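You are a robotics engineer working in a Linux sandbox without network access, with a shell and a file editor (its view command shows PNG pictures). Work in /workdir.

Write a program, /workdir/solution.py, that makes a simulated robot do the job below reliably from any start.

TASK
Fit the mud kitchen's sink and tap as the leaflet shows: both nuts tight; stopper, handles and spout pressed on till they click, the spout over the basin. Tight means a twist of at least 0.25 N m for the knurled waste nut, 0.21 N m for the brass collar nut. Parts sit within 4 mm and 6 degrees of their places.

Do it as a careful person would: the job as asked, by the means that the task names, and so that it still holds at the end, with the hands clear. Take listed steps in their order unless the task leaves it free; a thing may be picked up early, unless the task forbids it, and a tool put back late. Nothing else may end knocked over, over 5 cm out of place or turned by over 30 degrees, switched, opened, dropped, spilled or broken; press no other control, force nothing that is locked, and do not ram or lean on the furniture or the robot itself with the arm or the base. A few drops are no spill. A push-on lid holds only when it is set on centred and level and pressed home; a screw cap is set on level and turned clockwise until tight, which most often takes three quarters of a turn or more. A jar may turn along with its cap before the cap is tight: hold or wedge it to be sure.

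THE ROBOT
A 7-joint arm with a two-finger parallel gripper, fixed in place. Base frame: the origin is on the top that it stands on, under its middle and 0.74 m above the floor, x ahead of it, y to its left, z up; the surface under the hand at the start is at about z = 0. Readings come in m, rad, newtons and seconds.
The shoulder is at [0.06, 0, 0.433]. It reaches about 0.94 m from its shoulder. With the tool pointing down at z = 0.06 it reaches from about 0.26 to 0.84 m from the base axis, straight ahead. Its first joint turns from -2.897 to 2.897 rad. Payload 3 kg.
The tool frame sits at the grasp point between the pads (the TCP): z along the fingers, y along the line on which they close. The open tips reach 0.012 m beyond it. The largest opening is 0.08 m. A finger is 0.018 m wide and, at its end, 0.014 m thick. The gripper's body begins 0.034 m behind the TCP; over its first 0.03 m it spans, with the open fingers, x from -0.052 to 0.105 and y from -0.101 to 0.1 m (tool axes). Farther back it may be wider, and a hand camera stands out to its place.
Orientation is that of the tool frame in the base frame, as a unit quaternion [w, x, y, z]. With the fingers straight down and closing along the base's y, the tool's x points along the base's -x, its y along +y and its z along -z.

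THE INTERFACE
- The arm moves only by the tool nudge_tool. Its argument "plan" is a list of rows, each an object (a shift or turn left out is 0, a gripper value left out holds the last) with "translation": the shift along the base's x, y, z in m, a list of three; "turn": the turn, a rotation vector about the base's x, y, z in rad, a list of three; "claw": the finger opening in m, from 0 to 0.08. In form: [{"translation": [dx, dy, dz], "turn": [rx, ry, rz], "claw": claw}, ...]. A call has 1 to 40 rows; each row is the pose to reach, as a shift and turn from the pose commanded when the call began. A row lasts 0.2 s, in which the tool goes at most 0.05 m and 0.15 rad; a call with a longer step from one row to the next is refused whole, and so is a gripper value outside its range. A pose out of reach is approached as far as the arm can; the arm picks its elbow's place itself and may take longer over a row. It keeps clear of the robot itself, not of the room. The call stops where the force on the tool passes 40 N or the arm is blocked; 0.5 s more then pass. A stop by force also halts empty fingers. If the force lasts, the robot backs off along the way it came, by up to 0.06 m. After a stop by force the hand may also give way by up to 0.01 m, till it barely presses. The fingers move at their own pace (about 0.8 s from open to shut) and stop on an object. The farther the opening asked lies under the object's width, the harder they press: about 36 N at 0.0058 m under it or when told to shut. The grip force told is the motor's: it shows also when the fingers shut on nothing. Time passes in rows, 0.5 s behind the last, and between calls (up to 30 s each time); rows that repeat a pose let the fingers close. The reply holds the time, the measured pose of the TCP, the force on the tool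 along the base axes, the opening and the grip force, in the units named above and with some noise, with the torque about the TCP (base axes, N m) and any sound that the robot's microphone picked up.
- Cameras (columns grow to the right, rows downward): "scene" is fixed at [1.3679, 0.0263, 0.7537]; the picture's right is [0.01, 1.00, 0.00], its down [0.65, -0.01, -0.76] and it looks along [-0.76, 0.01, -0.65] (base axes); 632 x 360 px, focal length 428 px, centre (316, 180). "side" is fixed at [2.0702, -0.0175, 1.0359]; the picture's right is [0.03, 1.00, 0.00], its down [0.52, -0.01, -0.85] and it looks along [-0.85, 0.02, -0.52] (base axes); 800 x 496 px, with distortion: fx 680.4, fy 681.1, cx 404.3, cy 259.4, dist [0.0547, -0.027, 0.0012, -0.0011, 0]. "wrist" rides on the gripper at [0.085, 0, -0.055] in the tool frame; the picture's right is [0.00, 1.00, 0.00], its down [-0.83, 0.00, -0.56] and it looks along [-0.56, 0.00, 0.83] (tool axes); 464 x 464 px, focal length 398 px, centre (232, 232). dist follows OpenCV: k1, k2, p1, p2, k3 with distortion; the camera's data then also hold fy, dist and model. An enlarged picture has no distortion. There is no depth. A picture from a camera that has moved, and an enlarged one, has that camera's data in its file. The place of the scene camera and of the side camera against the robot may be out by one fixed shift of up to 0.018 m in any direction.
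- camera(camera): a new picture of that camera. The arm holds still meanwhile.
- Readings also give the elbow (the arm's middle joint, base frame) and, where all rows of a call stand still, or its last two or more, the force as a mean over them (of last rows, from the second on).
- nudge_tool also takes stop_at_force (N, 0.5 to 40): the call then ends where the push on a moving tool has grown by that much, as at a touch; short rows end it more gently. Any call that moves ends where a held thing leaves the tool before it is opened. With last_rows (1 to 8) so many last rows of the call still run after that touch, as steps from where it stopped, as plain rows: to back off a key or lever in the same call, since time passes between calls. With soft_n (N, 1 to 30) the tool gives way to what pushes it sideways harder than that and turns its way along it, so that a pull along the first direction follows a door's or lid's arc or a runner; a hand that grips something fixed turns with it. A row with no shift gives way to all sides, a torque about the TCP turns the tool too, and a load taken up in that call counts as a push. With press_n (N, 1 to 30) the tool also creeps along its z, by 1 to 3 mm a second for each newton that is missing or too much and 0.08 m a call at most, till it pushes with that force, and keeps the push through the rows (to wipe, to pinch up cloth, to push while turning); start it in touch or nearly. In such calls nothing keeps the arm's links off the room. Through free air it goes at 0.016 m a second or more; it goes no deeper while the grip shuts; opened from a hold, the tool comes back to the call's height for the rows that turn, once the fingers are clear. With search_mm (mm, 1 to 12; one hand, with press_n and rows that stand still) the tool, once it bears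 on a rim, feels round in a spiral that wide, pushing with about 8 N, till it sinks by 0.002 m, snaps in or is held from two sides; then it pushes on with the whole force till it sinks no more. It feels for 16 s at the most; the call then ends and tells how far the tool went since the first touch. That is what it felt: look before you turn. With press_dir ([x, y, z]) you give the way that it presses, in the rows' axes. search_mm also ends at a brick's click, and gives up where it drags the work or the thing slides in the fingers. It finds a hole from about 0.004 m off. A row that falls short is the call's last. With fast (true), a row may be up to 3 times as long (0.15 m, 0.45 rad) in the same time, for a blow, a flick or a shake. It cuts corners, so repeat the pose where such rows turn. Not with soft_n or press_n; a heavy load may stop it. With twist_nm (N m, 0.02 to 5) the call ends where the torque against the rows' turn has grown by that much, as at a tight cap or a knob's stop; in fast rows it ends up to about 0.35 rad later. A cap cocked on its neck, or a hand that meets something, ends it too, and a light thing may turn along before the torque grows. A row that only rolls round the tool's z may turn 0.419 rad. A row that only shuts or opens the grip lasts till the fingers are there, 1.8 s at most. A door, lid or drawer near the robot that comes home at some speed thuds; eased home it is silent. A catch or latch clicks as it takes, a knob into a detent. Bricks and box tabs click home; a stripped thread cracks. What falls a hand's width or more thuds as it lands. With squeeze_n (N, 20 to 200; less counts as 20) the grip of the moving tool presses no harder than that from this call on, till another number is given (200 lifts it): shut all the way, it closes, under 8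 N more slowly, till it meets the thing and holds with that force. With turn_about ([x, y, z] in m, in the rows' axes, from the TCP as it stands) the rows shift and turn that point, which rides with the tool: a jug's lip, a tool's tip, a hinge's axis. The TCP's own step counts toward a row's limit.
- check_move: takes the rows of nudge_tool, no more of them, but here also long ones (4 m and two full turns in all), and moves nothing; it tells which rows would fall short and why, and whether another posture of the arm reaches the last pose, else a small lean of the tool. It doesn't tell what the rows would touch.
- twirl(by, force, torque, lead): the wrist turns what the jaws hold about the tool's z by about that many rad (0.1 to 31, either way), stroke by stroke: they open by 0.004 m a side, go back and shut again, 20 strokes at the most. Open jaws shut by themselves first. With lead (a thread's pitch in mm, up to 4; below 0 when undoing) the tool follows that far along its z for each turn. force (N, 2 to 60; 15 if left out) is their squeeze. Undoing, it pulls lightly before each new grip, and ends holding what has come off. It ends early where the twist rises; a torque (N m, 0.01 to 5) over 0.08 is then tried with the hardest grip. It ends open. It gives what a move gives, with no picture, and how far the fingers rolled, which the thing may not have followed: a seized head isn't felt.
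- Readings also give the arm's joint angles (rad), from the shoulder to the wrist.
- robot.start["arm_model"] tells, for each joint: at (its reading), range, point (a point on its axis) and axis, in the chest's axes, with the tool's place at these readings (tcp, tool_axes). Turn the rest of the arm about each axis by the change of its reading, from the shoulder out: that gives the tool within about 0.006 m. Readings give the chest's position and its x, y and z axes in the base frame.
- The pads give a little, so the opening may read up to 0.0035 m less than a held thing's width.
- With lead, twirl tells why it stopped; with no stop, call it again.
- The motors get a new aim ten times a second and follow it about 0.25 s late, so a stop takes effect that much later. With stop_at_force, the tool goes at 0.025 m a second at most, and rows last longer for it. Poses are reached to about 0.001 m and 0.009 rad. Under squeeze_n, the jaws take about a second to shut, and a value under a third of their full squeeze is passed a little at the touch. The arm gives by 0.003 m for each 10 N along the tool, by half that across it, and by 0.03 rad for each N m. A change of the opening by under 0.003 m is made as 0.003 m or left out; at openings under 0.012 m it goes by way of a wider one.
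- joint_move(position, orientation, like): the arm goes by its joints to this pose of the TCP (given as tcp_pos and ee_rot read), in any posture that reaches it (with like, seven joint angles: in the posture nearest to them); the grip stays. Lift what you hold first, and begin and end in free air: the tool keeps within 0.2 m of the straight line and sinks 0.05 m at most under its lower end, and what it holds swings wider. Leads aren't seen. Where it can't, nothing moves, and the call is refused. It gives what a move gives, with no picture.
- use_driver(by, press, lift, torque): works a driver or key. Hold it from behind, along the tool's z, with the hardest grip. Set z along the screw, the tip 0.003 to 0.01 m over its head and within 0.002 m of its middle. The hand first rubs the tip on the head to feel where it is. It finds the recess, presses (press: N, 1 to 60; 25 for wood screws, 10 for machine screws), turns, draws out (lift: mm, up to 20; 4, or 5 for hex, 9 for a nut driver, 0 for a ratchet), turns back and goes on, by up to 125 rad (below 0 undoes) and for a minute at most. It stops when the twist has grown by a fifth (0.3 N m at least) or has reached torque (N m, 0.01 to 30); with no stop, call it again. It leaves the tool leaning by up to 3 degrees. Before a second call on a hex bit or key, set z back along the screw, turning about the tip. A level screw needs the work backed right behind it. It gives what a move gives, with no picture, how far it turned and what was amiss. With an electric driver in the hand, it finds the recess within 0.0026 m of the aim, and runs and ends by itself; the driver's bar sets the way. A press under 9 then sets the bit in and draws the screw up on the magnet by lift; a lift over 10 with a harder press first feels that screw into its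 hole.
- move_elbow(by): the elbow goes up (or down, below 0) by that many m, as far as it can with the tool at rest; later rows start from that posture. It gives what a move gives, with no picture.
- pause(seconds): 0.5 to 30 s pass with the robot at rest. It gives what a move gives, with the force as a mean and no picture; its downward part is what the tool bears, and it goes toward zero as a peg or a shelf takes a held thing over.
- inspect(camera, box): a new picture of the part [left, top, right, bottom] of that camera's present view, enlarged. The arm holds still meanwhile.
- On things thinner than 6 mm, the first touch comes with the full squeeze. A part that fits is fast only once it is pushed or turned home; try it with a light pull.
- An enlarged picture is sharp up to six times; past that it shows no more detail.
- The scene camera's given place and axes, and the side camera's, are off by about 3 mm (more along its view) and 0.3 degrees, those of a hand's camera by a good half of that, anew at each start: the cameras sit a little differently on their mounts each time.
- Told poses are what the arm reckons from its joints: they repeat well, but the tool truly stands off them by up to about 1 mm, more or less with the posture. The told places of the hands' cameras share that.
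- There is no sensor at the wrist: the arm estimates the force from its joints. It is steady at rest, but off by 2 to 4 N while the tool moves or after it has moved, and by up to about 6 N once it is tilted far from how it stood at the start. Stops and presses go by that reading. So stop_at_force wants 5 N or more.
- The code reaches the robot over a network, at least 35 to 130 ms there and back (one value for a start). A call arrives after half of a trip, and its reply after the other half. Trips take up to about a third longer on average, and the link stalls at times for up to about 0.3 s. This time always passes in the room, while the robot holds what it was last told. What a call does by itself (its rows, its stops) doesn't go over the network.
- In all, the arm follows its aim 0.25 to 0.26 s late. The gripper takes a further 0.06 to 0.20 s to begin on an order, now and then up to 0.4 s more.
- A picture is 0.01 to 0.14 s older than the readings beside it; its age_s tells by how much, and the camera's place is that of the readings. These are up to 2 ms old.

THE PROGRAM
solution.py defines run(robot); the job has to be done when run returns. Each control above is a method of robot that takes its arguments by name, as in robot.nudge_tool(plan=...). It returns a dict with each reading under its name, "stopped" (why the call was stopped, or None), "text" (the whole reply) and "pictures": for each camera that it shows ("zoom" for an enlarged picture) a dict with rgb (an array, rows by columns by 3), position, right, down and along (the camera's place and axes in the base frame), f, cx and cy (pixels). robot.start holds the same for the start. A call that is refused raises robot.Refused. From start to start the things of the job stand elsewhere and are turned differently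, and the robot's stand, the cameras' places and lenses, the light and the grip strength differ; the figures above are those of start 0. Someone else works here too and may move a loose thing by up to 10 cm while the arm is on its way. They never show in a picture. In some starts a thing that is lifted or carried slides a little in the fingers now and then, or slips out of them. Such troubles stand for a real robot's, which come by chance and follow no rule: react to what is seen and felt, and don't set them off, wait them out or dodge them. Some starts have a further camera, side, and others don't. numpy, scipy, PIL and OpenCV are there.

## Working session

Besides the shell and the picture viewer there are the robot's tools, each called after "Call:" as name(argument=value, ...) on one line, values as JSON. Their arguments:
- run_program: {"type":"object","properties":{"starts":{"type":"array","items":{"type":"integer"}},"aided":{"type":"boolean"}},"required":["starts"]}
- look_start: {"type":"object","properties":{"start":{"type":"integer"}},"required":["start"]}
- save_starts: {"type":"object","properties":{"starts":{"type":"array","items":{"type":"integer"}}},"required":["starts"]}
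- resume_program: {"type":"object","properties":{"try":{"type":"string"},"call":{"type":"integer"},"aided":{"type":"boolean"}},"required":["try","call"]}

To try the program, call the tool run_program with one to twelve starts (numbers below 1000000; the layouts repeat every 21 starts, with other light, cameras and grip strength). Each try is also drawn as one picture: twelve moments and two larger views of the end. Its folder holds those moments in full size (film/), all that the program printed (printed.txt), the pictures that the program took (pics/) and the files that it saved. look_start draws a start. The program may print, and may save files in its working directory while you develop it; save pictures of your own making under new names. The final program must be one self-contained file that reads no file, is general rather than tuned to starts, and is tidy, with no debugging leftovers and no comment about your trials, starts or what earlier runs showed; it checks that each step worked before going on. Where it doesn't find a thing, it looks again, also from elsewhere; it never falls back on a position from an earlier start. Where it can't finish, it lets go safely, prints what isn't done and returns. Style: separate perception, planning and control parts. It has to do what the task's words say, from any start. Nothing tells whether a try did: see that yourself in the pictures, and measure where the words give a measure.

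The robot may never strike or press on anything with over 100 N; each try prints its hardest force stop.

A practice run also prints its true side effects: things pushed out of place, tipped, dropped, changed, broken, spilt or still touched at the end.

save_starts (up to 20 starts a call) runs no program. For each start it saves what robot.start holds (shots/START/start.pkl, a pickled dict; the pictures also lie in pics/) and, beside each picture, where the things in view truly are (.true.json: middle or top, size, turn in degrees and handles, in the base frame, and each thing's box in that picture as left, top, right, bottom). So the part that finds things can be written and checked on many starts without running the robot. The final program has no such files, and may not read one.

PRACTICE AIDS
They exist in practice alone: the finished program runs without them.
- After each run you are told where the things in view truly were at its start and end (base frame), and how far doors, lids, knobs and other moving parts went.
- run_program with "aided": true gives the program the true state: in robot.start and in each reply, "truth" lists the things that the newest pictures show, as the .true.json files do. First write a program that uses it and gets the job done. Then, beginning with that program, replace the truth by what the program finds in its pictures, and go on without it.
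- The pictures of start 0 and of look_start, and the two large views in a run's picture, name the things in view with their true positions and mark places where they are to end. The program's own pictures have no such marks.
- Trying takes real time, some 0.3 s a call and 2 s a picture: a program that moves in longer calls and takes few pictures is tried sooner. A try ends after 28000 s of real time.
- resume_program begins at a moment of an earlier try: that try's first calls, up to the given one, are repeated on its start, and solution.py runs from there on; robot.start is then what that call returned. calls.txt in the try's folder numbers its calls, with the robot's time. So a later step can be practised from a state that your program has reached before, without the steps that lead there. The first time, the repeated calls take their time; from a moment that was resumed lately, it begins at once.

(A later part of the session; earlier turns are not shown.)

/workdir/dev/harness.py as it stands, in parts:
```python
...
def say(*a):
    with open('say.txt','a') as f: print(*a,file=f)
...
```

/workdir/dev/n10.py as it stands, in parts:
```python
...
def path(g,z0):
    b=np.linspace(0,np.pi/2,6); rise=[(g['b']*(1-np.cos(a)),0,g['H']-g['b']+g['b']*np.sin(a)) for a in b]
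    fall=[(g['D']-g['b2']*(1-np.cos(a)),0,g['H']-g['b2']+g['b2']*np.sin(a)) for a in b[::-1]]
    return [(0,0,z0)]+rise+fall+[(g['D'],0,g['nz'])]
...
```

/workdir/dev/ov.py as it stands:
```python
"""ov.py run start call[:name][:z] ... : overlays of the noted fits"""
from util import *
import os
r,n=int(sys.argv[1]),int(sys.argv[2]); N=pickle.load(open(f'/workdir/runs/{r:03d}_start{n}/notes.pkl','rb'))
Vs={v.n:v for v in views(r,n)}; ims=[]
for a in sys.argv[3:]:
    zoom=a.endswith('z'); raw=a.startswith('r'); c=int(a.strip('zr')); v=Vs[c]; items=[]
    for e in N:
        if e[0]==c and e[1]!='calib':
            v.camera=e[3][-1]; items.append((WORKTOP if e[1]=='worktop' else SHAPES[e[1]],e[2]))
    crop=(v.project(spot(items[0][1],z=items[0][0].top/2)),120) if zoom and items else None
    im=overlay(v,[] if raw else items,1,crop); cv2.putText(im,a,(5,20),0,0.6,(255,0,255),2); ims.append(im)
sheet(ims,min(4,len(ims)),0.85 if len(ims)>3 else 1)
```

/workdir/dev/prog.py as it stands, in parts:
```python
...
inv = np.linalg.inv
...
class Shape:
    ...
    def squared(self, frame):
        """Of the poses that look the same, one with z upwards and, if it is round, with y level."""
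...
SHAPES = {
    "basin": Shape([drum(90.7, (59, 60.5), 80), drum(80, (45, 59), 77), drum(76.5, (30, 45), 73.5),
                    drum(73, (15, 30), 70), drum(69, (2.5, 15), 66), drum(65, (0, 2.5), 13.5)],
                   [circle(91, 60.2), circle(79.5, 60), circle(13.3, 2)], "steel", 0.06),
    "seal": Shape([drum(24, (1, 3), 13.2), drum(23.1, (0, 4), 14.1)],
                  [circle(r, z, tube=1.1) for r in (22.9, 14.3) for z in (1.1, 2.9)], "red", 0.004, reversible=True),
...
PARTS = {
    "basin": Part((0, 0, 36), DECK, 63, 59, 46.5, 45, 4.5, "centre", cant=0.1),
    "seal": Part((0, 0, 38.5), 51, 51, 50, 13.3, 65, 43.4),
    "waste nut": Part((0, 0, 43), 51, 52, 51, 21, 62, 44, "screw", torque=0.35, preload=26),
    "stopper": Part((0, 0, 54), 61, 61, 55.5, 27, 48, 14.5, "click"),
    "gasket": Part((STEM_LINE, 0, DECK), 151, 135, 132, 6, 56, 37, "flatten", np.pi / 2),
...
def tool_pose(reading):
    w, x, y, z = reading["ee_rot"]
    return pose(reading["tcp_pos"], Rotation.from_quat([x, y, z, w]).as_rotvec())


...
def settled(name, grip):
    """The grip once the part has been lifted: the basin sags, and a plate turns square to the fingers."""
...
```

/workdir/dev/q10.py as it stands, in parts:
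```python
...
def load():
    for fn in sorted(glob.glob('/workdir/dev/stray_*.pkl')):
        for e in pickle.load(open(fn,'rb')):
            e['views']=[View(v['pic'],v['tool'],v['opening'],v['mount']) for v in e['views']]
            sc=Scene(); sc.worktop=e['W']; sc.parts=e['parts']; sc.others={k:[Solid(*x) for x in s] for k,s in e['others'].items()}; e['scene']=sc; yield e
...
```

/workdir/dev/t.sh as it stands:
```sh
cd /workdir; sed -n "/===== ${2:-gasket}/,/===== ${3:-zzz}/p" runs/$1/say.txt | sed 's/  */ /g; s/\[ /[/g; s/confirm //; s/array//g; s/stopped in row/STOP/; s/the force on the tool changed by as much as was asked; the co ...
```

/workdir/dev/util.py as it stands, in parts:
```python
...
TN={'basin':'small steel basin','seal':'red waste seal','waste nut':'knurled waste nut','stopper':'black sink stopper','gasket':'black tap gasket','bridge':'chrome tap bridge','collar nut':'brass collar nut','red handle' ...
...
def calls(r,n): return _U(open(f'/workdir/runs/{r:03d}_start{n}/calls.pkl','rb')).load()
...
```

```bash
cd /workdir; cat > dev/ev.sh <<'EOF'
cd /workdir; for d in runs/$1_start${2:-*}; do echo "---- $d"; awk '/=====/{p=$2$3} /^#|^EV|stray|set down|Error|press_dir|limit at|blocked/{print p": "$0}' $d/say.txt | sed 's/  */ /g; s/\[ /[/g; s/q3.*q5 [-0-9.]*//; s/; trying again//; s/; the commanded.*//; s/(the readings.*//; s/stop_at_force/saf/; s/the force on the tool passed its//; s/stopped in //g' | grep -v -e 'is fitted' -e '# dropped' -e 'not in the fingers' | cut -c1-150; done
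EOF
sh dev/ev.sh 054
```

```text
---- runs/054_start1
basin: # the basin is no longer where it was
basin: * 56 stray basin 0.80 mid [421.2 -616.6 30.4] tilt 1 true [420.0, -618.0, 31.0] tilt 0
---- runs/054_start10
gasket: # no way is free
spout: # the spout could not be fitted; not done: spout
---- runs/054_start11
seal: # a move was stopped: row 25: the held thing left the tool
wastenut: 112 twirl 0 {'by': 25, 'force': 15, 'torque': 0.35, 'lead': 1.5} t231 [448.9 434.6 64.2] F [0.2, -0.6, -0.3] w 0.0686  stopped:  limit at 40
wastenut: * 112 screwed waste nut 43.0305  limit at 40 N 
wastenut: # the waste nut is not tight
wastenut: 128 twirl 0 {'by': 25, 'force': 15, 'torque': 0.35, 'lead': 1.5} t289 [450.2 433.5 63.4] F [1.7, 0.9, -0.4] w 0.0801  stopped:  limit at 40 
wastenut: * 128 screwed waste nut 41.4657  limit at 40 N 
wastenut: # the waste nut is not tight
wastenut: 142 nudge 8 {'press_n': 26} t309 [451.6 434. 63.5] F [0.5, -0.2, 1.3] w 0.044  row 4:  limit at 47 N 
stopper: # a move was stopped: row 27: the held thing left the tool
stopper: * 185 stray stopper 0.65 mid [651.7 259.3 12.6] tilt 119 true [651.0, 260.0, 13.0] tilt 119
stopper: * 197 set down stopper 1.3022 0.5545 [0.816 0.194 0.018 1. ]
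stopper: * 215 stray stopper 0.70 mid [822. 218.8 12.4] tilt 115 true [822.0, 220.0, 13.0] tilt 119
stopper: * 231 set down stopper 1.5691 0.6982 [0.772 0.203 0.017 1. ]
stopper: * 248 stray stopper 0.76 mid [790.6 194.6 13.2] tilt 118 true [791.0, 195.0, 12.0] tilt 118
stopper: * 261 set down stopper 1.2183 0.7041 [0.773 0.203 0.015 1. ]
stopper: * 278 stray stopper 0.72 mid [767. 208. 14.4] tilt 0 true [767.0, 208.0, 15.0] tilt 0
collarnut: # the collar nut is no longer where it was
collarnut: * 458 stray collar nut 0.83 mid [111.8 539.5 6.8] tilt 1 true [111.0, 539.0, 7.0] tilt 0
collarnut: # a move was stopped: row 4: the held thing left the tool
collarnut: * 489 stray collar nut 0.83 mid [123. 557.1 14.6] tilt 91 true [123.0, 557.0, 15.0] tilt 90
collarnut: * 503 set down collar nut 0.2037 0.4974 [0.785 0.199 0.015 1. ]
collarnut: * 521 stray collar nut 0.87 mid [784. 197.9 6.7] tilt 1 
spout: # a move was stopped: row 6: the held thing left the tool
spout: * 646 stray spout 0.56 mid [128.5 201.9 13.5] tilt 86 true [132.0, 205.0, 14.0] tilt 86
spout: 651 nudge 24 {'press_n': 8, 'press_dir': [-0.0, -0.0, -1.0]} t1466 [83.1 272.7 42.7] F [5.2, -4.4, 7.6] w 0.0039 
spout: # the spout could not be gripped where it lay
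spout: * 669 stray spout 0.66 mid [76.9 229.3 14.1] tilt 84 true [77.0, 231.0, 16.0] tilt 82
spout: 674 nudge 24 {'press_n': 8, 'press_dir': [-0.0, -0.0, -1.0]} t1545 [159.4 266.6 42.8] F [-1.8, -1.0, 8.1] w 0.0039 
spout: # the spout could not be gripped where it lay
spout: * 694 stray spout 0.73 mid [141.4 226.4 15.1] tilt 83 true [143.0, 227.0, 15.0] tilt 83
spout: # a move was stopped: row 9: the held thing left the tool
spout: * 726 stray spout 0.59 mid [87.3 357.8 18.8] tilt 103 true [88.0, 359.0, 20.0] tilt 103
spout: # the spout does not go onto its seat
spout: # the spout does not go onto its seat
spout: * 767 set down spout 0.0426 0.0028 [0.132 0.584 0.01 1. ]
spout: # the spout cannot be brought to its seat in this grip
spout: * 784 stray spout 0.63 mid [87.9 528.1 9.7] tilt 92 true [87.0, 526.0, 10.0] tilt 93
spout: # the spout does not go onto its seat
spout: # the spout does not go onto its seat
spout: * 824 set down spout 0.0458 0.0028 [0.13 0.585 0.013 1. ]
spout: # the spout cannot be brought to its seat in this grip
spout: # the spout could not be fitted; not done: spout
---- runs/054_start14
basin: # the basin has moved in the fingers
wastenut: 116 twirl 0 {'by': 25, 'force': 15, 'torque': 0.35, 'lead': 1.5} t248 [451.1 432.9 64. ] F [-0.7, 0.1, 1.0] w 0.0794  stopped:  limit at 40 
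wastenut: * 116 screwed waste nut 43.1602  limit at 40 N 
wastenut: # the waste nut is not tight
wastenut: 132 twirl 0 {'by': 25, 'force': 15, 'torque': 0.35, 'lead': 1.5} t281 [449.7 434.6 63.2] F [-0.5, 0.3, 0.2] w 0.0684  stopped:  limit at 40 
wastenut: * 132 screwed waste nut 42.1834  limit at 40 N 
wastenut: # the waste nut is not tight
spout: 456 nudge 8 {'press_n': 12} t970 [449.9 298.3 216.7] F [-1.3, -4.1, 2.7] w 0.016  heard: snap row 4:  limit at 40 N 
---- runs/054_start16
wastenut: 115 twirl 0 {'by': 25, 'force': 15, 'torque': 0.35, 'lead': 1.5} t260 [434.5 -349.6 64.3] F [0.4, -1.2, -0.1] w 0.0692  stopped:  limit at 4
wastenut: * 115 screwed waste nut 43.5592  limit at 40 N 
wastenut: # the waste nut is not tight
wastenut: 129 nudge 8 {'press_n': 26} t281 [434.1 -351. 64.2] F [-2.5, 0.3, -0.3] w 0.0449  row 6:  limit at 65 N 
wastenut: 131 twirl 0 {'by': 25, 'force': 15, 'torque': 0.35, 'lead': 1.5} t284 [434.2 -351.2 63.9] F [-1.2, 0.6, 1.2] w 0.0449  stopped:  limit at 40
wastenut: * 131 screwed waste nut 43.1336  limit at 40 N 
wastenut: # the waste nut is not tight
wastenut: 145 nudge 8 {'press_n': 26} t306 [434.6 -348.2 66.9] F [1.2, -1.2, -2.3] w 0.0439  row 6:  limit at 108 N 
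stopper: # a move was stopped: row 8: the held thing left the tool
stopper: * 182 stray stopper 0.79 mid [268. -683.9 14. ] tilt 0 true [268.0, -683.0, 15.0] tilt 0
---- runs/054_start17
wastenut: # the waste nut is no longer where it was
wastenut: * 109 stray waste nut 0.87 mid [836.4 -44. 9.6] tilt 1 true [836.0, -43.0, 9.0] tilt 0
stopper: # a move was stopped: row 5: the held thing left the tool
stopper: * 182 stray stopper 0.77 mid [801.3 90.6 14.6] tilt 1 true [801.0, 92.0, 15.0] tilt 0
gasket: # no way is free
---- runs/054_start19
stopper: # a move was stopped: row 6: the held thing left the tool
stopper: * 159 stray stopper 0.77 mid [159.6 -663.1 12.3] tilt 118 true [161.0, -664.0, 13.0] tilt 119
stopper: * 171 set down stopper 1.0694 0.5009 [0.203 -0.777 0.011 1. ]
stopper: * 187 stray stopper 0.77 mid [201.7 -771.7 14.6] tilt 0 true [203.0, -772.0, 15.0] tilt 0
gasket: # a move was stopped: row 6: the held thing left the tool
gasket: * 269 stray gasket 0.89 mid [308.9 -67.5 22.4] tilt 179 true [309.0, -67.0, 23.0] tilt 0
---- runs/054_start2
seal: 87 nudge 1 {'saf': 7} t161 [433.7 -349.3 63. ] F [2.3, 0.2, -0.4] w 0.0432  row 1:  limit at 40 N 
---- runs/054_start3
wastenut: # a move was stopped: row 9: the held thing left the tool
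wastenut: * 123 stray waste nut 0.85 mid [618.5 -381.6 9.5] tilt 2 true [618.0, -382.0, 9.0] tilt 0
stopper: 210 nudge 8 {'press_n': 20} t531 [621.7 -35.8 73.8] F [-3.3, -13.7, 0.0] w 0.0  heard: snap row 4:  limit at 45 N 
---- runs/054_start6
---- runs/054_start7
wastenut: 113 twirl 0 {'by': 25, 'force': 15, 'torque': 0.35, 'lead': 1.5} t228 [553.7 59.3 63.6] F [0.4, -0.3, -0.1] w 0.0686  stopped:  limit at 40 
wastenut: * 113 screwed waste nut 42.9424  limit at 40 N 
wastenut: # the waste nut is not tight
wastenut: 129 twirl 0 {'by': 25, 'force': 15, 'torque': 0.35, 'lead': 1.5} t294 [554.2 58.5 63.3] F [0.7, -0.5, -0.9] w 0.0691  stopped:  limit at 40 
wastenut: * 129 screwed waste nut 42.2432  limit at 40 N 
wastenut: # the waste nut is not tight
wastenut: 143 nudge 8 {'press_n': 26} t314 [554.7 59.7 63. ] F [0.2, -1.5, 0.7] w 0.0444  row 3:  limit at 43 N 
wastenut: 144 nudge 8 {'press_n': 10} t314 [554.6 59.7 63.8] F [-0.3, -0.5, 2.3] w 0.0444  row 2:  limit at 52 N 
gasket: # a move was stopped: row 6: the held thing left the tool
gasket: * 213 stray gasket 0.89 mid [273.1 174.8 22.4] tilt 180 true [273.0, 174.0, 23.0] tilt 0
---- runs/054_start8
stopper: # a move was stopped: row 13: the held thing left the tool
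stopper: * 162 stray stopper 0.72 mid [738.1 194.2 13. ] tilt 119 true [738.0, 194.0, 13.0] tilt 119
stopper: * 178 set down stopper 0.8845 0.4999 [0.089 0.497 0.008 1. ]
stopper: * 196 stray stopper 0.77 mid [91. 499.5 14.4] tilt 1 true [91.0, 500.0, 15.0] tilt 0
spout: 513 nudge 8 {'press_n': 20} t1076 [449.9 300.7 215.2] F [0.1, 2.0, -0.9] w 0.0158  heard: snap row 3:  limit at 44 N 
```

```bash
cd /workdir; sh dev/t.sh 054_start16 'waste nut' stopper | tail -n +8 | grep -v 'joint 0'; sed -n '/^   115 /p;/^   145 /p' runs/054_start16/say.txt
```

```text
 100 4 t180 [200.7 -628. 20.8] F [0.2, 0.0, -0.1] w 0.0451 
 101 6 t182 [200.7 -627.6 61.3] F [0.3, -0.5, -2.7] w 0.0451 
* 103 waste nut sup 0.89 col 0.98 [199.6 -627.3 40.3] d [-0.1 0.4 -0. ] r [-0.001 -0.004 0. ]
 104 21 t189 [435.9 -352.1 140.3] F [0.7, -1.2, -1.3] w 0.0451 
 105 4 t190 [435.1 -351.7 87. ] F [-0.5, -0.4, -0.5] w 0.0451 
* 107 waste nut sup 0.85 col 0.99 [433.4 -351.3 66.6] d [0.4 0.4 -0.3] r [-0.001 0.002 0. ]
 108 1 {'saf': 7} t192 [435.2 -351.6 84.1] F [0.5, -0.9, -0.5] w 0.0451 
 109 1 {'saf': 7} t193 [435.6 -351.1 80.9] F [0.5, -0.7, -0.5] w 0.0451 
 110 1 {'saf': 7} t194 [435.8 -350.9 77.9] F [1.3, -0.6, -0.6] w 0.0451 
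 111 1 {'saf': 7} t195 [435. -351.6 73.5] F [0.4, -0.1, -1.4] w 0.0451 
 112 3 {'saf': 7} t197 [434.8 -350.9 68.3] F [0.1, -1.5, 0.8] w 0.0451  STOP 3: 
* 112 set on waste nut 47.5408 [-0.681 0.413 -3.459]
 113 8 {'press_n': 26} t199 [434.9 -350.9 67.6] F [-9.5, 7.6, 26.2] w 0.0451 
 114 8 {'press_n': 10} t201 [434.9 -350.9 67.7] F [-4.7, 2.8, 9.2] w 0.0451 
 115 twirl 0 {'by': 25, 'force': 15, 'torque': 0.35, 'lead': 1.5} t260 [434.5 -349.6 64.3] F [0.4, -1.2, -0.1] w 0.0692  stopped: the force 
* 115 screwed waste nut 43.5592 the force on the tool passed its limit at 40 N 
 116 11 {'saf': 15} t263 [433.7 -349.8 114.3] F [0.1, -1.0, -1.4] w 0.0692 
# the waste nut is not tight; trying again
 117 9 {'saf': 28} t266 [433.6 -350. 154.9] F [0.3, -0.7, -1.2] w 0.0692 
 118 4 t267 [433.5 -350.1 154.7] F [0.3, -0.9, -1.4] w 0.0623 
 119 1 t268 [431.8 -350.5 148.3] F [0.6, -0.2, 0.0] w 0.0623 
 120 4 t270 [434.3 -349. 123.8] F [-0.2, 0.0, -1.0] w 0.0623 
* 122 waste nut sup 0.86 col 1.00 [434.4 -349.8 43.5] d [1.8 -0.6 -0. ] r [-0.013 -0.01 -0. ]
 123 3 t272 [434.7 -350.2 103.9] F [0.7, -0.2, 0.3] w 0.0623 
 124 9 {'saf': 10} t275 [434.4 -349.5 63.9] F [-0.3, -0.1, 0.0] w 0.0623 
* 126 waste nut sup 0.92 col 0.98 [434.2 -349.8 43.4] d [-0. -0.2 -0.1] r [0.003 -0.003 0. ]
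 127 4 t278 [433.7 -350.2 64.2] F [-2.8, 0.8, 0.3] w 0.0451 
 128 1 t279 [433.7 -350.2 64.2] F [-3.6, 2.3, 2.6] w 0.0451 
 129 8 {'press_n': 26} t281 [434.1 -351. 64.2] F [-2.5, 0.3, -0.3] w 0.0449  STOP 6: the force on the tool passed its limit at 65 N 
 130 8 {'press_n': 10} t283 [434.2 -351.1 64. ] F [-3.7, 3.0, 9.5] w 0.0446 
 131 twirl 0 {'by': 25, 'force': 15, 'torque': 0.35, 'lead': 1.5} t284 [434.2 -351.2 63.9] F [-1.2, 0.6, 1.2] w 0.0449  stopped: the force o
* 131 screwed waste nut 43.1336 the force on the tool passed its limit at 40 N 
 132 4 t285 [434.2 -351.2 63.8] F [0.4, 0.3, -0.5] w 0.0619 
 133 11 {'saf': 15} t288 [434.7 -350.3 113.7] F [0.5, -0.9, -0.9] w 0.0619 
# the waste nut is not tight; trying again
 134 9 {'saf': 28} t290 [434.4 -350.2 154. ] F [0.4, -0.8, -1.1] w 0.0619 
 135 3 t292 [431.7 -351.2 145.6] F [0.6, -0.5, -0.7] w 0.0619 
 136 11 t295 [433.9 -349.1 123.5] F [0.0, -0.7, 0.0] w 0.0619 
* 138 waste nut sup 0.91 col 0.99 [434.7 -350.8 43.2] d [-0.5 -0.1 0. ] r [-0.002 0.013 -0. ]
 139 2 t298 [434.2 -350.5 104.2] F [-0.4, 0.3, -0.9] w 0.0619 
 140 9 {'saf': 10} t300 [434.4 -350.3 63.9] F [0.1, -0.1, -1.5] w 0.0619 
* 142 waste nut sup 0.91 col 1.00 [434.6 -350.6 43.3] d [-0.1 -0.1 0.1] r [-0.003 0.003 0. ]
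 143 4 t303 [434.1 -350.2 64. ] F [-2.1, 1.4, -1.0] w 0.0451 
 144 1 t304 [434.1 -350.2 64. ] F [-2.7, 1.6, -0.7] w 0.0451 
 145 8 {'press_n': 26} t306 [434.6 -348.2 66.9] F [1.2, -1.2, -2.3] w 0.0439  STOP 6: the force on the tool passed its limit at 108 N 
 146 8 {'press_n': 10} t308 [434.6 -348.2 66.9] F [-1.8, 2.0, 10.3] w 0.0439 
 147 twirl 0 {'by': 25, 'force': 15, 'torque': 0.35, 'lead': 1.5} t334 [433.8 -350.5 66.6] F [-0.9, -0.5, 0.1] w 0.0667  fingers rolled: 2.4
* 147 screwed waste nut 45.9004 the twist at the wrist rose to the torque asked for
 148 11 {'saf': 15} t336 [432.5 -348.8 116.8] F [1.3, -0.5, -1.0] w 0.0667 
 149 2 t337 [422.8 -344.9 141.3] F [0.2, -0.6, -1.1] w 0.0667 
 150 1 t338 [409.6 -342.6 165.3] F [-0.5, -0.4, -1.2] w 0.0798 
* 152 waste nut sup 0.89 col 1.00 [434.3 -350. 43. ] d [0.1 1. -4. ] r [0.017 -0.008 0. ]
* 152 inspect waste nut [0.001 0. 0.018]
# the waste nut is fitted
===== stopper
   115 twirl 0 {'by': 25, 'force': 15, 'torque': 0.35, 'lead': 1.5} t260 [ 434.5 -349.6   64.3] F [0.4, -1.2, -0.1] w 0.0692 q3 -0.19 q5 0.55 stopped: the force on the tool passed its limit at 40 N (the readings are from after the stop); the commanded pose is now the measured one fingers rolled: 16.057 strokes: 6
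   145 nudge 8 {'press_n': 26} t306 [ 434.6 -348.2   66.9] F [1.2, -1.2, -2.3] w 0.0439 q3 -0.26 q5 0.70 stopped in row 6: the force on the tool passed its limit at 108 N (the readings are from after the stop); the commanded pose is now the measured one
```

```bash
cd /workdir; for d in runs/05[1-4]_start*; do echo $(basename $d) $(sed -n '/===== waste nut/,/===== stopper/p' $d/say.txt | grep -E 'set on|press_n|twirl|screwed' | sed 's/  */ /g; s/\[ /[/g' | awk '/set on/{printf "on %.1f ",$7} /press_n/{match($0,/\[[^]]*\]/); split(substr($0,RSTART+1,RLENGTH-2),a," "); printf "p %s ",a[3]} /twirl/{match($0,/\[[^]]*\]/); split(substr($0,RSTART+1,RLENGTH-2),a," "); printf "t %s%s ",a[3],($0~/limit/?"!":"")} /screwed/{printf "h %.1f; ",$6}'); done
```

```text
051_start12 on 51.9 p 68.1 p 68.1 t 65.1 h 44.4;
051_start17
051_start18 on 50.1 p 65.5 p 65.5 t 65.5 h 44.8;
051_start2 on 52.0 p 65.8 p 65.8 t 63.1 h 41.8;
052_start0 on 50.1 p 65.9 p 65.9 t 63.2 h 42.1;
052_start4 on 50.7 p 65.7 p 65.7 t 64.3 h 43.2;
053_start5 on 50.8 p 65.8 p 65.8 t 63.7 t 63.4 h 42.0;
053_start9 on 48.5 p 65.4 p 65.4 t 62.9 t 62.8 h 41.0;
054_start1 on 50.8 p 68.9 p 68.9 t 65.8 h 44.1;
054_start10 on 51.2 p 66.8 p 66.8 t 63.6 t 63.5 h 42.8;
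054_start11 on 47.6 p 66. p 66. t 64.2! h 43.0; p 63.9 p 63.9 t 63.4! h 41.5; p 63.5 p 63.5 t 63.5 h 42.4;
054_start14 on 47.5 p 65.8 p 65.9 t 64.! h 43.2; p 64. p 64. t 63.2! h 42.2; p 66. p 66. t 64.1 h 42.6;
054_start16 on 47.5 p 67.6 p 67.7 t 64.3! h 43.6; p 64.2 p 64. t 63.9! h 43.1; p 66.9 p 66.9 t 66.6 h 45.9;
054_start17 on 50.8 p 65.8 p 65.8 t 64.3 t 64.6 h 44.1;
054_start19 on 50.6 p 65.6 p 65.6 t 63. h 42.5;
054_start2 on 51.4 p 65.6 p 65.6 t 63.2 h 42.1;
054_start3 on 51.5 p 68.3 p 68.3 t 63.3 t 63.3 t 63.1 h 42.6;
054_start6 on 50.6 p 67.5 p 67.5 t 63.6 t 63.3 h 42.3;
054_start7 on 51.7 p 65.4 p 65.4 t 63.6! h 42.9; p 63.6 p 63.6 t 63.3! h 42.2; p 63. p 63.8 t 63.3 h 42.3;
054_start8 on 49.4 p 63.7 p 62.9 t 62.9 t 63.6 h 42.6;
```

```bash
cd /workdir; for part in 'waste nut/,/===== stopper' 'collar nut/,/===== red'; do for d in runs/05[24]_start*; do echo $(basename $d) $(sed -n "/===== $part/p" $d/say.txt | grep -E 'set on|press_n|twirl|inspect' | sed 's/  */ /g; s/\[ /[/g' | awk '/set on/{printf "on %.1f ",$7} /press_n/{match($0,/\[[^]]*\]/); split(substr($0,RSTART+1,RLENGTH-2),a," "); printf "p %s ",a[3]} /twirl/{match($0,/\[[^]]*\]/); split(substr($0,RSTART+1,RLENGTH-2),a," "); match($0,/rolled: [0-9.]*/); r=substr($0,RSTART+8,4); match($0,/stopped: [^;]*/); s=RSTART?substr($0,RSTART+9,RLENGTH-9):"-"; s=s~/limit/?"!":s~/torque asked/?"T":s; printf "t %s r%s %s; ",a[3],r,s}'); done; done
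```

```text
052_start0 on 50.1 p 65.9 p 65.9 t 63.2 r19.2 T;
052_start4 on 50.7 p 65.7 p 65.7 t 64.3 r18.7 T;
054_start1 on 50.8 p 68.9 p 68.9 t 65.8 r18.6 T;
054_start10 on 51.2 p 66.8 p 66.8 t 63.6 r17.8 -; t 63.5 r0.71 T;
054_start11 on 47.6 p 66. p 66. t 64.2 r8.72 !; p 63.9 p 63.9 t 63.4 r7.15 !; p 63.5 p 63.5 t 63.5 r2.53 T;
054_start14 on 47.5 p 65.8 p 65.9 t 64. r9.07 !; p 64. p 64. t 63.2 r1.57 !; p 66. p 66. t 64.1 r8.09 T;
054_start16 on 47.5 p 67.6 p 67.7 t 64.3 r16.0 !; p 64.2 p 64. t 63.9 r0.0 !; p 66.9 p 66.9 t 66.6 r2.40 T;
054_start17 on 50.8 p 65.8 p 65.8 t 64.3 r19.4 -; t 64.6 r0.01 T;
054_start19 on 50.6 p 65.6 p 65.6 t 63. r18.9 T;
054_start2 on 51.4 p 65.6 p 65.6 t 63.2 r19.2 T;
054_start3 on 51.5 p 68.3 p 68.3 t 63.3 r17.9 -; t 63.3 r3.7 -; t 63.1 r0.01 T;
054_start6 on 50.6 p 67.5 p 67.5 t 63.6 r19.4 -; t 63.3 r0.03 T;
054_start7 on 51.7 p 65.4 p 65.4 t 63.6 r8.90 !; p 63.6 p 63.6 t 63.3 r10.1 !; p 63. p 63.8 t 63.3 r1.04 T;
054_start8 on 49.4 p 63.7 p 62.9 t 62.9 r16.5 -; t 63.6 r1.86 T;
052_start0 on 128.3 p 141.6 t 136.6 r20.5 -; t 132.2 r15.7 -; t 131.7 r1.72 T;
052_start4 on 129.0 p 141.1 t 138. r17.6 -; t 136.4 r15.7 -; t 136.9 r4.22 T;
054_start1 on 128.5 p 142.3 t 137.8 r17.4 -; t 133.5 r15.7 -; t 131.7 r4.67 T;
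054_start10 on 128.5 p 142.8 t 138.9 r20.5 -; t 135.3 r15.7 -; t 134.8 r1.76 T;
054_start11 on 127.7 p 141.6 t 137.7 r20.7 -; t 134.6 r15.7 -; t 134.7 r0.97 T;
054_start14 on 128.1 p 142.4 t 138.3 r17.4 -; t 134.3 r15.7 -; t 132.7 r4.32 T;
054_start16 on 128.5 p 142.5 t 137.4 r20.9 -; t 133. r15.7 -; t 132.5 r1.1 T;
054_start17 on 128.6 p 142.5 t 139.1 r17.4 -; t 136.6 r15.5 -; t 135.8 r5.11 T;
054_start19 on 127.9 p 141.6 t 137.3 r17.8 -; t 134.1 r15.7 -; t 133.6 r4.34 T;
054_start2 on 128.1 p 141.8 t 138.4 r17.4 -; t 134.2 r15.7 -; t 132.3 r4.66 T;
054_start3 on 128.4 p 141.6 t 136.8 r17.6 -; t 133.3 r15.7 -; t 132.4 r4.81 T;
054_start6 on 127.8 p 141.9 t 138.2 r17.6 -; t 135.7 r15.7 -; t 134.8 r4.32 T;
054_start7 on 128.0 p 141.8 t 138.8 r20.7 -; t 134.7 r15.7 -; t 134.1 r1.11 T;
054_start8 on 128.1 p 142.2 t 139.3 r17.1 -; t 135. r15.7 -; t 132.8 r4.93 T;
```

```bash
cd /workdir; sh dev/t.sh 054_start3 stopper gasket | tail -n 22; sh dev/t.sh 054_start10 spout | head -70
```

```text
* 236 stopper sup 0.77 col 0.98 [624.5 -10.7 51.4] d [0.2 0.3 -3.3] r [-0.047 0.052 0. ]
* 236 inspect stopper [0. -0.003 0.07 ]
 237 4 t568 [624.4 -39.1 168.6] F [-0.8, 0.1, -0.4] w 0.0479 
 238 4 t570 [624.9 -4.7 138.3] F [0.0, -1.3, -0.1] w 0.0479 
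* 240 stopper sup 0.75 col 0.99 [624.6 -11.1 52. ] d [-0.2 -0.3 0.6] r [-0.026 0.003 -0. ]
 241 2 t572 [623.7 -5.1 118.7] F [-0.4, -0.9, -0.4] w 0.0479 
 242 9 {'saf': 10} t575 [624.3 -9.1 79. ] F [-1.4, -0.4, 0.1] w 0.0479 
* 244 stopper sup 0.62 col 0.94 [625. -11.6 53.2] d [-0. -0.7 1.2] r [0.009 -0.003 0. ]
 245 4 t578 [624.5 -9.1 79.1] F [-0.1, 0.0, 0.4] w 0.0148 
 246 2 t579 [624.5 -9.4 79.2] F [0.3, 3.2, 1.8] w 0.0148 
 247 8 {'press_n': 12} t581 [624.5 -9.4 79.2] F [-4.3, 1.9, 12.0] w 0.0148 
* 247 clicked stopper 53.1854 12 1
 248 2 t582 [624.5 -9.4 79.2] F [-2.2, 2.0, 7.3] w 0.0148 
 249 2 t583 [624.5 -9.4 79.2] F [-0.1, 2.1, 2.5] w 0.0148 
 250 4 t585 [624.6 -10.8 79.1] F [0.1, -1.5, 1.2] w 0.0448 
 251 11 {'saf': 15} t588 [624.2 -10.1 129.5] F [0.0, -1.5, 0.3] w 0.0448 
 252 1 t589 [624.1 -19.6 139.4] F [0.6, -0.8, 0.3] w 0.0448 
 253 3 t590 [624.3 -38.7 168.3] F [0.2, -0.1, -0.7] w 0.0798 
* 255 stopper sup 0.68 col 0.88 [624.7 -10.4 53.8] d [0.5 0.4 -0.9] r [-0.002 0.003 -0. ]
* 255 inspect stopper [0.001 -0. 0.004]
# the stopper is fitted
===== gasket
===== spout
 365 4 t812 [371.5 274.9 246.2] F [-0.6, 0.3, 0.7] w 0.05 
 366 6 t814 [257.7 165.6 167.6] F [1.9, 0.4, -0.8] w 0.05 
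 367 1 t815 [247.7 156.4 165. ] F [2.3, 1.0, -0.5] w 0.05 
* 369 spout sup 0.84 col 0.99 [181.8 101.1 10.4] d [0.5 -1.1 0. ] r [-0. 0. -0.004]
 370 2 t817 [240. 148.5 149.3] F [1.9, 1.0, 0.0] w 0.05 
 371 8 {'saf': 10} t820 [221.9 132.6 116.4] F [1.2, 0.7, 0.6] w 0.05 
* 373 spout sup 0.78 col 1.00 [182.4 100.8 10.4] d [0.3 -0.6 0. ] r [0. -0. 0.002]
 374 4 t823 [221.8 133. 116.7] F [1.3, 0.3, 0.4] w 0.0153 
 375 6 t824 [221. 132.8 156.6] F [0.5, 0.4, -1.1] w 0.0153 
* 377 spout sup 0.90 col 1.00 [181.7 100.8 44.7] d [-3.3 0.2 4.4] r [0.004 -0.04 -0.008]
 378 16 t831 [409.8 297.7 304.8] F [2.1, 0.4, 1.0] w 0.0153 
 379 4 t832 [451.4 348.6 284. ] F [0.2, -1.0, 1.8] w 0.0153 
* 381 spout sup 0.81 col 1.00 [452.5 332. 166. ] d [-36.5 -0.6 -11.5] r [0.012 -0.228 -0.012]
 382 2 {'saf': 7} t834 [450.4 342.4 282.3] F [2.5, -0.2, 0.9] w 0.0153 
 383 2 {'saf': 7} t835 [451.4 339.9 277.8] F [2.4, -0.1, 1.9] w 0.0153 
 384 1 {'saf': 7} t836 [450.4 338.4 274.8] F [4.0, 0.2, 1.5] w 0.0153 
 385 1 {'saf': 7} t837 [450.3 338.6 271. ] F [1.5, -0.3, 1.7] w 0.0153 
 386 1 {'saf': 7} t838 [450.4 338.1 267.4] F [3.4, -0.1, 1.6] w 0.0153 
 387 1 {'saf': 7} t838 [451.5 337.7 264.9] F [3.2, -1.3, 1.3] w 0.0153 
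 388 1 {'saf': 7} t839 [449.9 338.2 260.5] F [2.8, -0.1, 1.3] w 0.0153 
 389 1 {'saf': 7} t840 [451.5 337.1 257.7] F [1.9, 0.5, 1.5] w 0.0153 
 390 1 {'saf': 7} t841 [450.1 338.2 254. ] F [3.2, -0.6, 2.0] w 0.0153 
 391 1 {'saf': 7} t842 [451. 337.7 251.2] F [2.1, -0.7, 1.2] w 0.0153 
 392 1 {'saf': 7} t842 [450.7 337.6 247.8] F [1.6, -0.3, 1.1] w 0.0153 
 393 1 {'saf': 7} t843 [450.9 337.8 244.2] F [2.8, 0.1, 2.5] w 0.0153 
 394 6 {'saf': 7} t845 [450.7 337.7 221.1] F [3.2, -1.2, 2.3] w 0.0153 
* 394 set on spout 129.0606 [-0.393 0.253 -6.939]
 395 4 t847 [450.7 337.6 221. ] F [3.2, -1.3, 2.7] w 0.0452 
 396 11 {'saf': 15} t850 [451.5 375.4 254.9] F [2.9, 0.8, 2.5] w 0.0452 
 397 3 t851 [451.8 375.2 287.4] F [3.2, 0.1, 1.6] w 0.0452 
 398 11 t854 [451. 298.5 291.6] F [0.1, -0.9, 2.3] w 0.0503 
 399 1 t855 [449.8 298.9 271.6] F [0.6, -0.4, 0.5] w 0.0503 
* 401 spout sup 0.53 col 1.00 [451.1 295.1 123.6] d [-2.1 -1.3 -5.3] r [0.03 -0.014 -0.179]
 402 4 t858 [456.6 294.9 265.9] F [-0.7, -0.1, 0.4] w 0.0503 
* 404 spout sup 0.53 col 0.99 [451.2 292.8 123.6] d [-2.3 -0.5 0. ] r [0. -0. 0.014]
 405 3 t860 [456.1 293.3 246.3] F [0.4, -0.3, 0.4] w 0.0503 
 406 8 {'saf': 10} t863 [454.8 294. 207.1] F [-0.9, 0.8, 1.1] w 0.0503 
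* 408 spout sup 0.50 col 0.51 [451.3 293. 123.6] d [0.3 -0.1 0. ] r [0. 0. 0.]
 409 4 t866 [454.8 293.8 207. ] F [-1.0, 0.8, 1.1] w 0.0 
# the spout is not in the fingers; trying again
 410 9 {'saf': 28} t868 [454.3 293.8 247. ] F [-0.2, 0.2, 0.7] w 0.0 
 411 5 t870 [452.3 209.1 385.1] F [0.4, 0.3, -0.1] w 0.0799 
* 413 spout sup 0.52 col 1.00 [447. 291. 128.7] d [-6.6 3.2 -6.5] r [0.008 0.001 0. ]
* 413 inspect spout [0.007 -0.006 0.008]
 414 4 t873 [452.4 209.7 385. ] F [0.4, 0.5, -0.2] w 0.05 
 415 4 t875 [452.4 279.8 293. ] F [0.1, -1.7, -0.2] w 0.05 
 416 2 t876 [448.6 293.7 271.6] F [-0.5, -0.2, 0.8] w 0.05 
* 418 spout sup 0.53 col 1.00 [446.9 290.8 128.7] d [-0.2 0.1 0. ] r [-0. -0. -0.003]
 419 3 t879 [448.3 292.5 251.7] F [-1.2, -0.1, 0.8] w 0.05 
 420 9 {'saf': 10} t881 [447.4 293.5 211.5] F [-0.5, -1.0, 1.7] w 0.05 
* 422 spout sup 0.51 col 0.50 [446.5 291.4 128.7] d [0.6 0.3 0. ] r [-0. -0. -0.]
 423 4 t884 [447.4 293.5 211.6] F [-0.5, -1.0, 1.7] w 0.0 
# the spout is not in the fingers; trying again
 424 9 {'saf': 28} t887 [447.6 293.3 251.3] F [-0.8, 0.1, 0.5] w 0.0 
 425 5 t888 [451.6 209.3 385.1] F [1.3, -0.5, -0.2] w 0.0799 
* 427 spout sup 0.48 col 1.00 [452.3 292.3 127.9] d [-5.3 -2.2 -7.2] r [0.001 -0.002 0.003]
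* 427 inspect spout [0.006 -0.006 0.003]
 428 4 t892 [451.7 209.7 385. ] F [1.3, -0.5, -0.2] w 0.05 
 429 4 t893 [455.7 281.8 291.7] F [-1.1, -1.0, 1.1] w 0.05 
 430 1 t894 [452.5 294.3 271.6] F [-0.1, -0.4, 0.2] w 0.05 
* 432 spout sup 0.56 col 1.00 [450.1 287.5 127.9] d [-4.8 2.3 0. ] r [-0. 0. -0.068]
 433 2 t897 [450.6 289.4 270.8] F [-0.7, -0.3, 0.8] w 0.05 
* 435 spout sup 0.52 col 1.00 [450. 287.4 127.9] d [-0.1 0.1 0. ] r [-0. 0. 0.002]
 436 3 t899 [450.7 289.7 250.8] F [0.4, -0.3, -0.7] w 0.05 
 437 8 {'saf': 10} t902 [450.6 289.4 210.9] F [-0.7, -0.2, 1.4] w 0.05 
* 439 spout sup 0.51 col 0.49 [447.2 285.8 127.9] d [-1.8 2.7 0. ] r [-0. 0. -0.011]
 440 1 t904 [447.4 287.4 210.6] F [-0.2, -0.4, 0.3] w 0.05 
 441 4 t906 [447.4 287.5 210.7] F [-0.2, -0.4, 0.4] w 0.0 
# the spout is not in the fingers; trying again
```

```bash
cd /workdir; sh dev/t.sh 054_start3 stopper gasket | head -n 50 | tail -n 42; cd dev; python ov.py 54 10 373 377 381 r381 401 404 413 r413
```

```text
 174 joint 0 t480 [768.7 -330.6 117.3] F [0.7, -1.0, 0.6] w 0.0479 
 175 joint 0 t482 [766.3 -393.3 109.8] F [0.9, -0.7, 0.5] w 0.0479 
 176 joint 0 t482 [766.3 -392.9 79.9] F [0.6, -0.2, 0.3] w 0.0479 
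* 178 stopper sup 0.90 col 0.86 [795.4 -409.9 0. ] d [-0.3 0. 0. ] r [0. 0. 0.]
 179 2 t485 [775.2 -398.8 64. ] F [0.5, -0.1, 0.2] w 0.0479 
 180 8 {'saf': 10} t487 [794.6 -409.8 30.5] F [0.1, -0.9, 0.2] w 0.0479 
* 182 stopper sup 0.62 col 0.91 [794.9 -410. 0. ] d [-0.5 -0.1 0. ] r [0. 0. 0.]
 183 4 t490 [795.3 -409.8 30.4] F [-0.4, -0.7, 0.3] w 0.0141 
 184 6 t492 [795.1 -410.2 70.1] F [0.9, -1.0, -0.8] w 0.0141 
* 186 stopper sup 0.74 col 0.95 [794.3 -410. 35.2] d [-3.2 -0. 3.4] r [-0.021 0.021 0.02 ]
 187 22 t500 [625.5 -12.3 145.8] F [0.4, -0.7, 0.0] w 0.0141 
 188 joint 0 t502 [626. -12.1 146.2] F [0.0, -0.4, -1.4] w 0.0141 
 189 2 t503 [624.6 -12. 108.1] F [-0.3, -0.9, 0.4] w 0.0144 
* 191 stopper sup 0.76 col 0.64 [623.7 -23.4 77.1] d [10.1 -0.4 7.5] r [0.024 0.166 0.009]
 192 4 {'saf': 7} t506 [624.8 -11.8 94.5] F [0.2, -1.0, 0.5] w 0.0148 
* 192 set on stopper 48.8965 [7.744 -3.651 -6.604]
 193 4 t507 [624.8 -11.8 94.5] F [0.2, -1.0, 0.5] w 0.0448 
 194 10 {'saf': 15} t510 [627.7 15.4 136.7] F [-0.1, -0.9, -1.1] w 0.0448 
 195 7 t513 [621.7 -0.8 133. ] F [-0.5, 0.2, -0.9] w 0.0448 
 196 1 t514 [622.2 -7.3 134.7] F [-0.1, -0.6, -0.5] w 0.0479 
* 198 stopper sup 0.59 col 0.60 [624.1 -24.6 48.9] d [4.4 -2.2 0. ] r [0. -0. -0.]
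 199 1 t517 [622.8 -10.8 134.5] F [0.1, -0.2, 0.6] w 0.0479 
* 201 stopper sup 0.59 col 0.59 [624.1 -25. 48.9] d [0.4 -0.2 0. ] r [0. -0. 0.]
 202 3 t519 [623.1 -13.9 114.7] F [0.3, -1.2, 1.3] w 0.0479 
 203 8 {'saf': 10} t521 [623.9 -20.2 75.1] F [-0.3, -0.8, 0.7] w 0.0479 
* 205 stopper sup 0.55 col 0.55 [623.6 -26.8 48.9] d [1.4 -1.2 0. ] r [0. 0. 0.]
 206 1 t524 [623.2 -23. 76.3] F [-0.4, -1.1, -0.8] w 0.0479 
 207 4 t526 [623.2 -25.9 76.1] F [-1.2, -6.2, -1.6] w 0.0274 
 208 6 t527 [623.3 -27.3 76.2] F [-5.1, -30.5, 2.2] w 0.027 
 209 8 {'press_n': 12} t530 [623. -28.1 74.5] F [-9.9, -32.7, 10.4] w 0.0258 
 210 8 {'press_n': 20} t531 [621.7 -35.8 73.8] F [-3.3, -13.7, 0.0] w 0.0  heard: snap STOP 4: the force on the tool passed its limit at 45 
* 210 clicked stopper 46.6968 20 1
 211 4 t533 [623. -29.3 73.7] F [-0.4, -2.4, -0.7] w 0.03 
 212 11 {'saf': 15} t536 [623.5 -27.5 123.3] F [0.2, -0.8, -1.0] w 0.03 
 213 1 t537 [621.3 -36. 142.9] F [-0.8, 0.9, -0.5] w 0.03 
 214 1 t538 [624.2 -39.1 168.8] F [0.4, -1.1, -0.3] w 0.0802 
 215 joint 0 t540 [624.3 -39. 169.3] F [-1.3, -1.3, 0.1] w 0.0802 
* 217 stopper sup 0.74 col 0.98 [624.5 -10.3 50.8] d [0.4 0.7 -4. ] r [-0.049 0.072 0. ]
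* 217 inspect stopper [0.001 -0.003 0.087]
 218 4 t543 [624.2 -39. 169. ] F [-1.3, -1.5, 0.1] w 0.0479 
 219 2 t544 [626.5 -3.2 137.6] F [-0.3, -0.2, 0.0] w 0.0479 
* 221 stopper sup 0.77 col 0.99 [624.6 -11.3 52.1] d [-0.6 -0.8 1.3] r [-0.003 -0.006 0. ]
```

View /workdir/v.png

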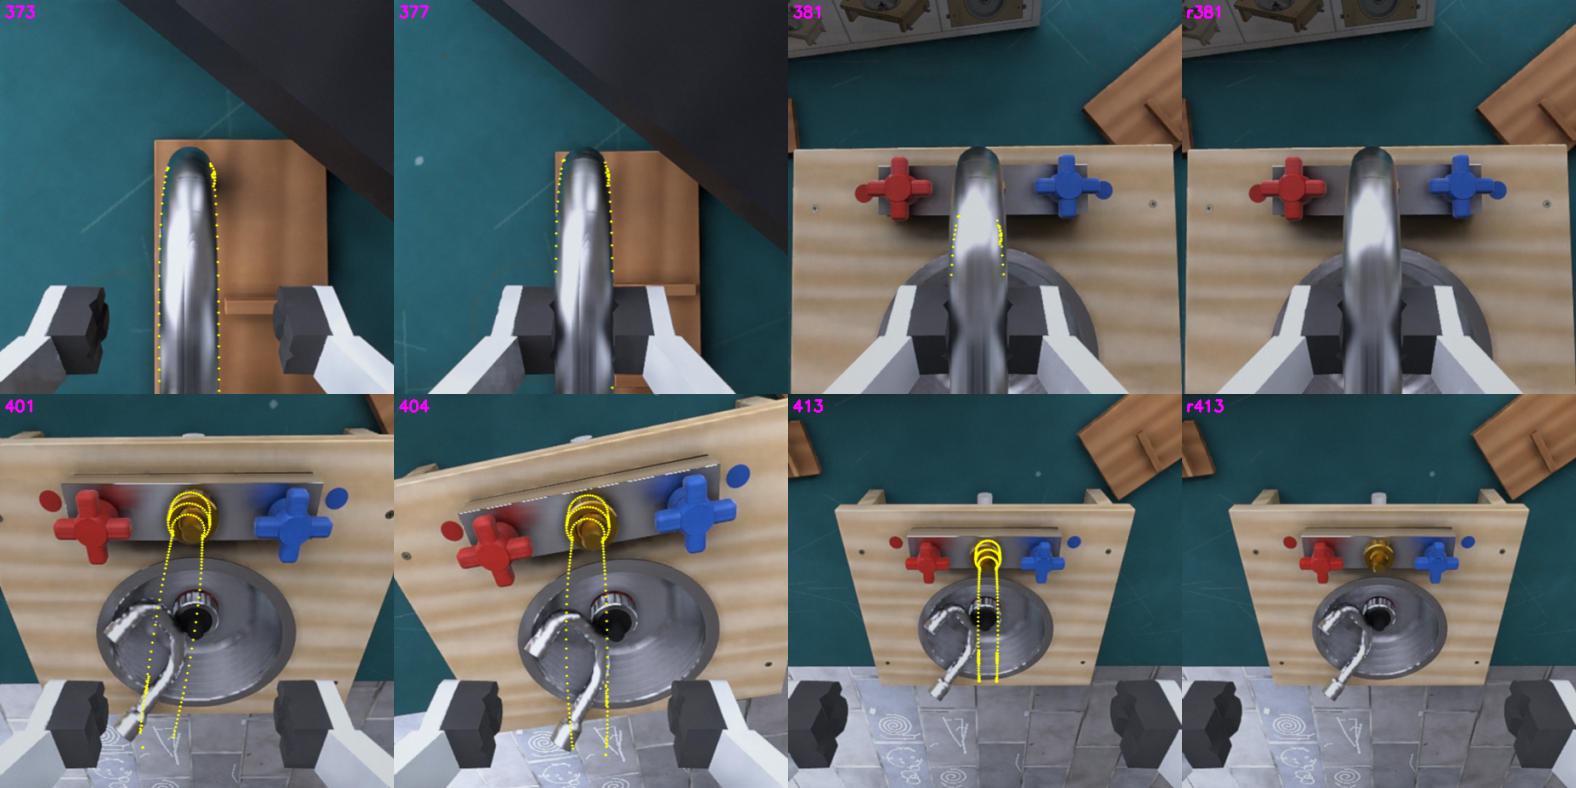

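```bash
cd /workdir/dev; cat > q31.py <<'EOF'
"""dataset of in-hand looks with the truth"""
from util import *
import os
def truth_of(rep,name):
    tt=rep.get('truth') if isinstance(rep,dict) else None
    if not tt: return None
    tt=tt['things'] if isinstance(tt,dict) else tt
    return next((x for x in tt if x['name']==TN[name]),None)
def build(r,n):
    d=calls(r,n); N=pickle.load(open(f'/workdir/runs/{r:03d}_start{n}/notes.pkl','rb')); cal=[e for e in N if e[1]=='calib'][0]; W,M=cal[2],cal[3]
    notes={}
    for e in N:
        if e[1] in PARTS: notes[e[0]]=e
    out=[]; last=d['start']; frames={}; cur=None; first=None
    for i,(nm,k,rep) in enumerate(d['calls']):
        if isinstance(rep,Exception): continue
        if 'tcp_pos' in rep: last=rep
        if nm=='nudge_tool' and cur and k['plan'][0].get('claw') is not None:
            c=k['plan'][0]['claw']
            if c==0 or abs(c-0.0434)<1e-6: first=settled(cur,inv(frames[cur])@tool_pose(last))
            else: first=None
        if nm=='twirl': first=None
        if nm=='camera' and i+1 in notes:
            e=notes[i+1]; name=e[1]; held=first is not None and name==cur and last['gripper_width']>0.002
            out.append(dict(id=(r,n,i+1),name=name,pic=rep['pictures']['wrist'],tool=tool_pose(last),w=last['gripper_width'],M=M,W=W,first=first if held else None,fit=e[2],prev=frames.get(name),truth=truth_of(rep,name)))
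            if not held: frames[name]=SHAPES[name].squared(e[2]) if 0 else e[2]; cur=name
    return out
if __name__=='__main__':
    D=[]
    for p in sorted(glob.glob('/workdir/runs/05[2-9]_start*')):
        r,n=os.path.basename(p).split('_start'); D+=[e for e in build(int(r),int(n)) if e['first'] is not None]
    pickle.dump(D,open('hold.pkl','wb')); print(len(D)); print([e['truth'] for e in D if e['name']=='spout'][0])
EOF
python q31.py; ls -la hold.pkl
```

```text
372
{'name': 'swan neck spout', 'centre': [0.149, 0.23, 0.109], 'size': [0.024, 0.107, 0.116], 'yaw': 54.0, 'tilt': 2, 'foot_top_z': [0.05, 0.168]}
-rw-r--r-- 1 agent agent 240685720 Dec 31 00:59 hold.pkl
```

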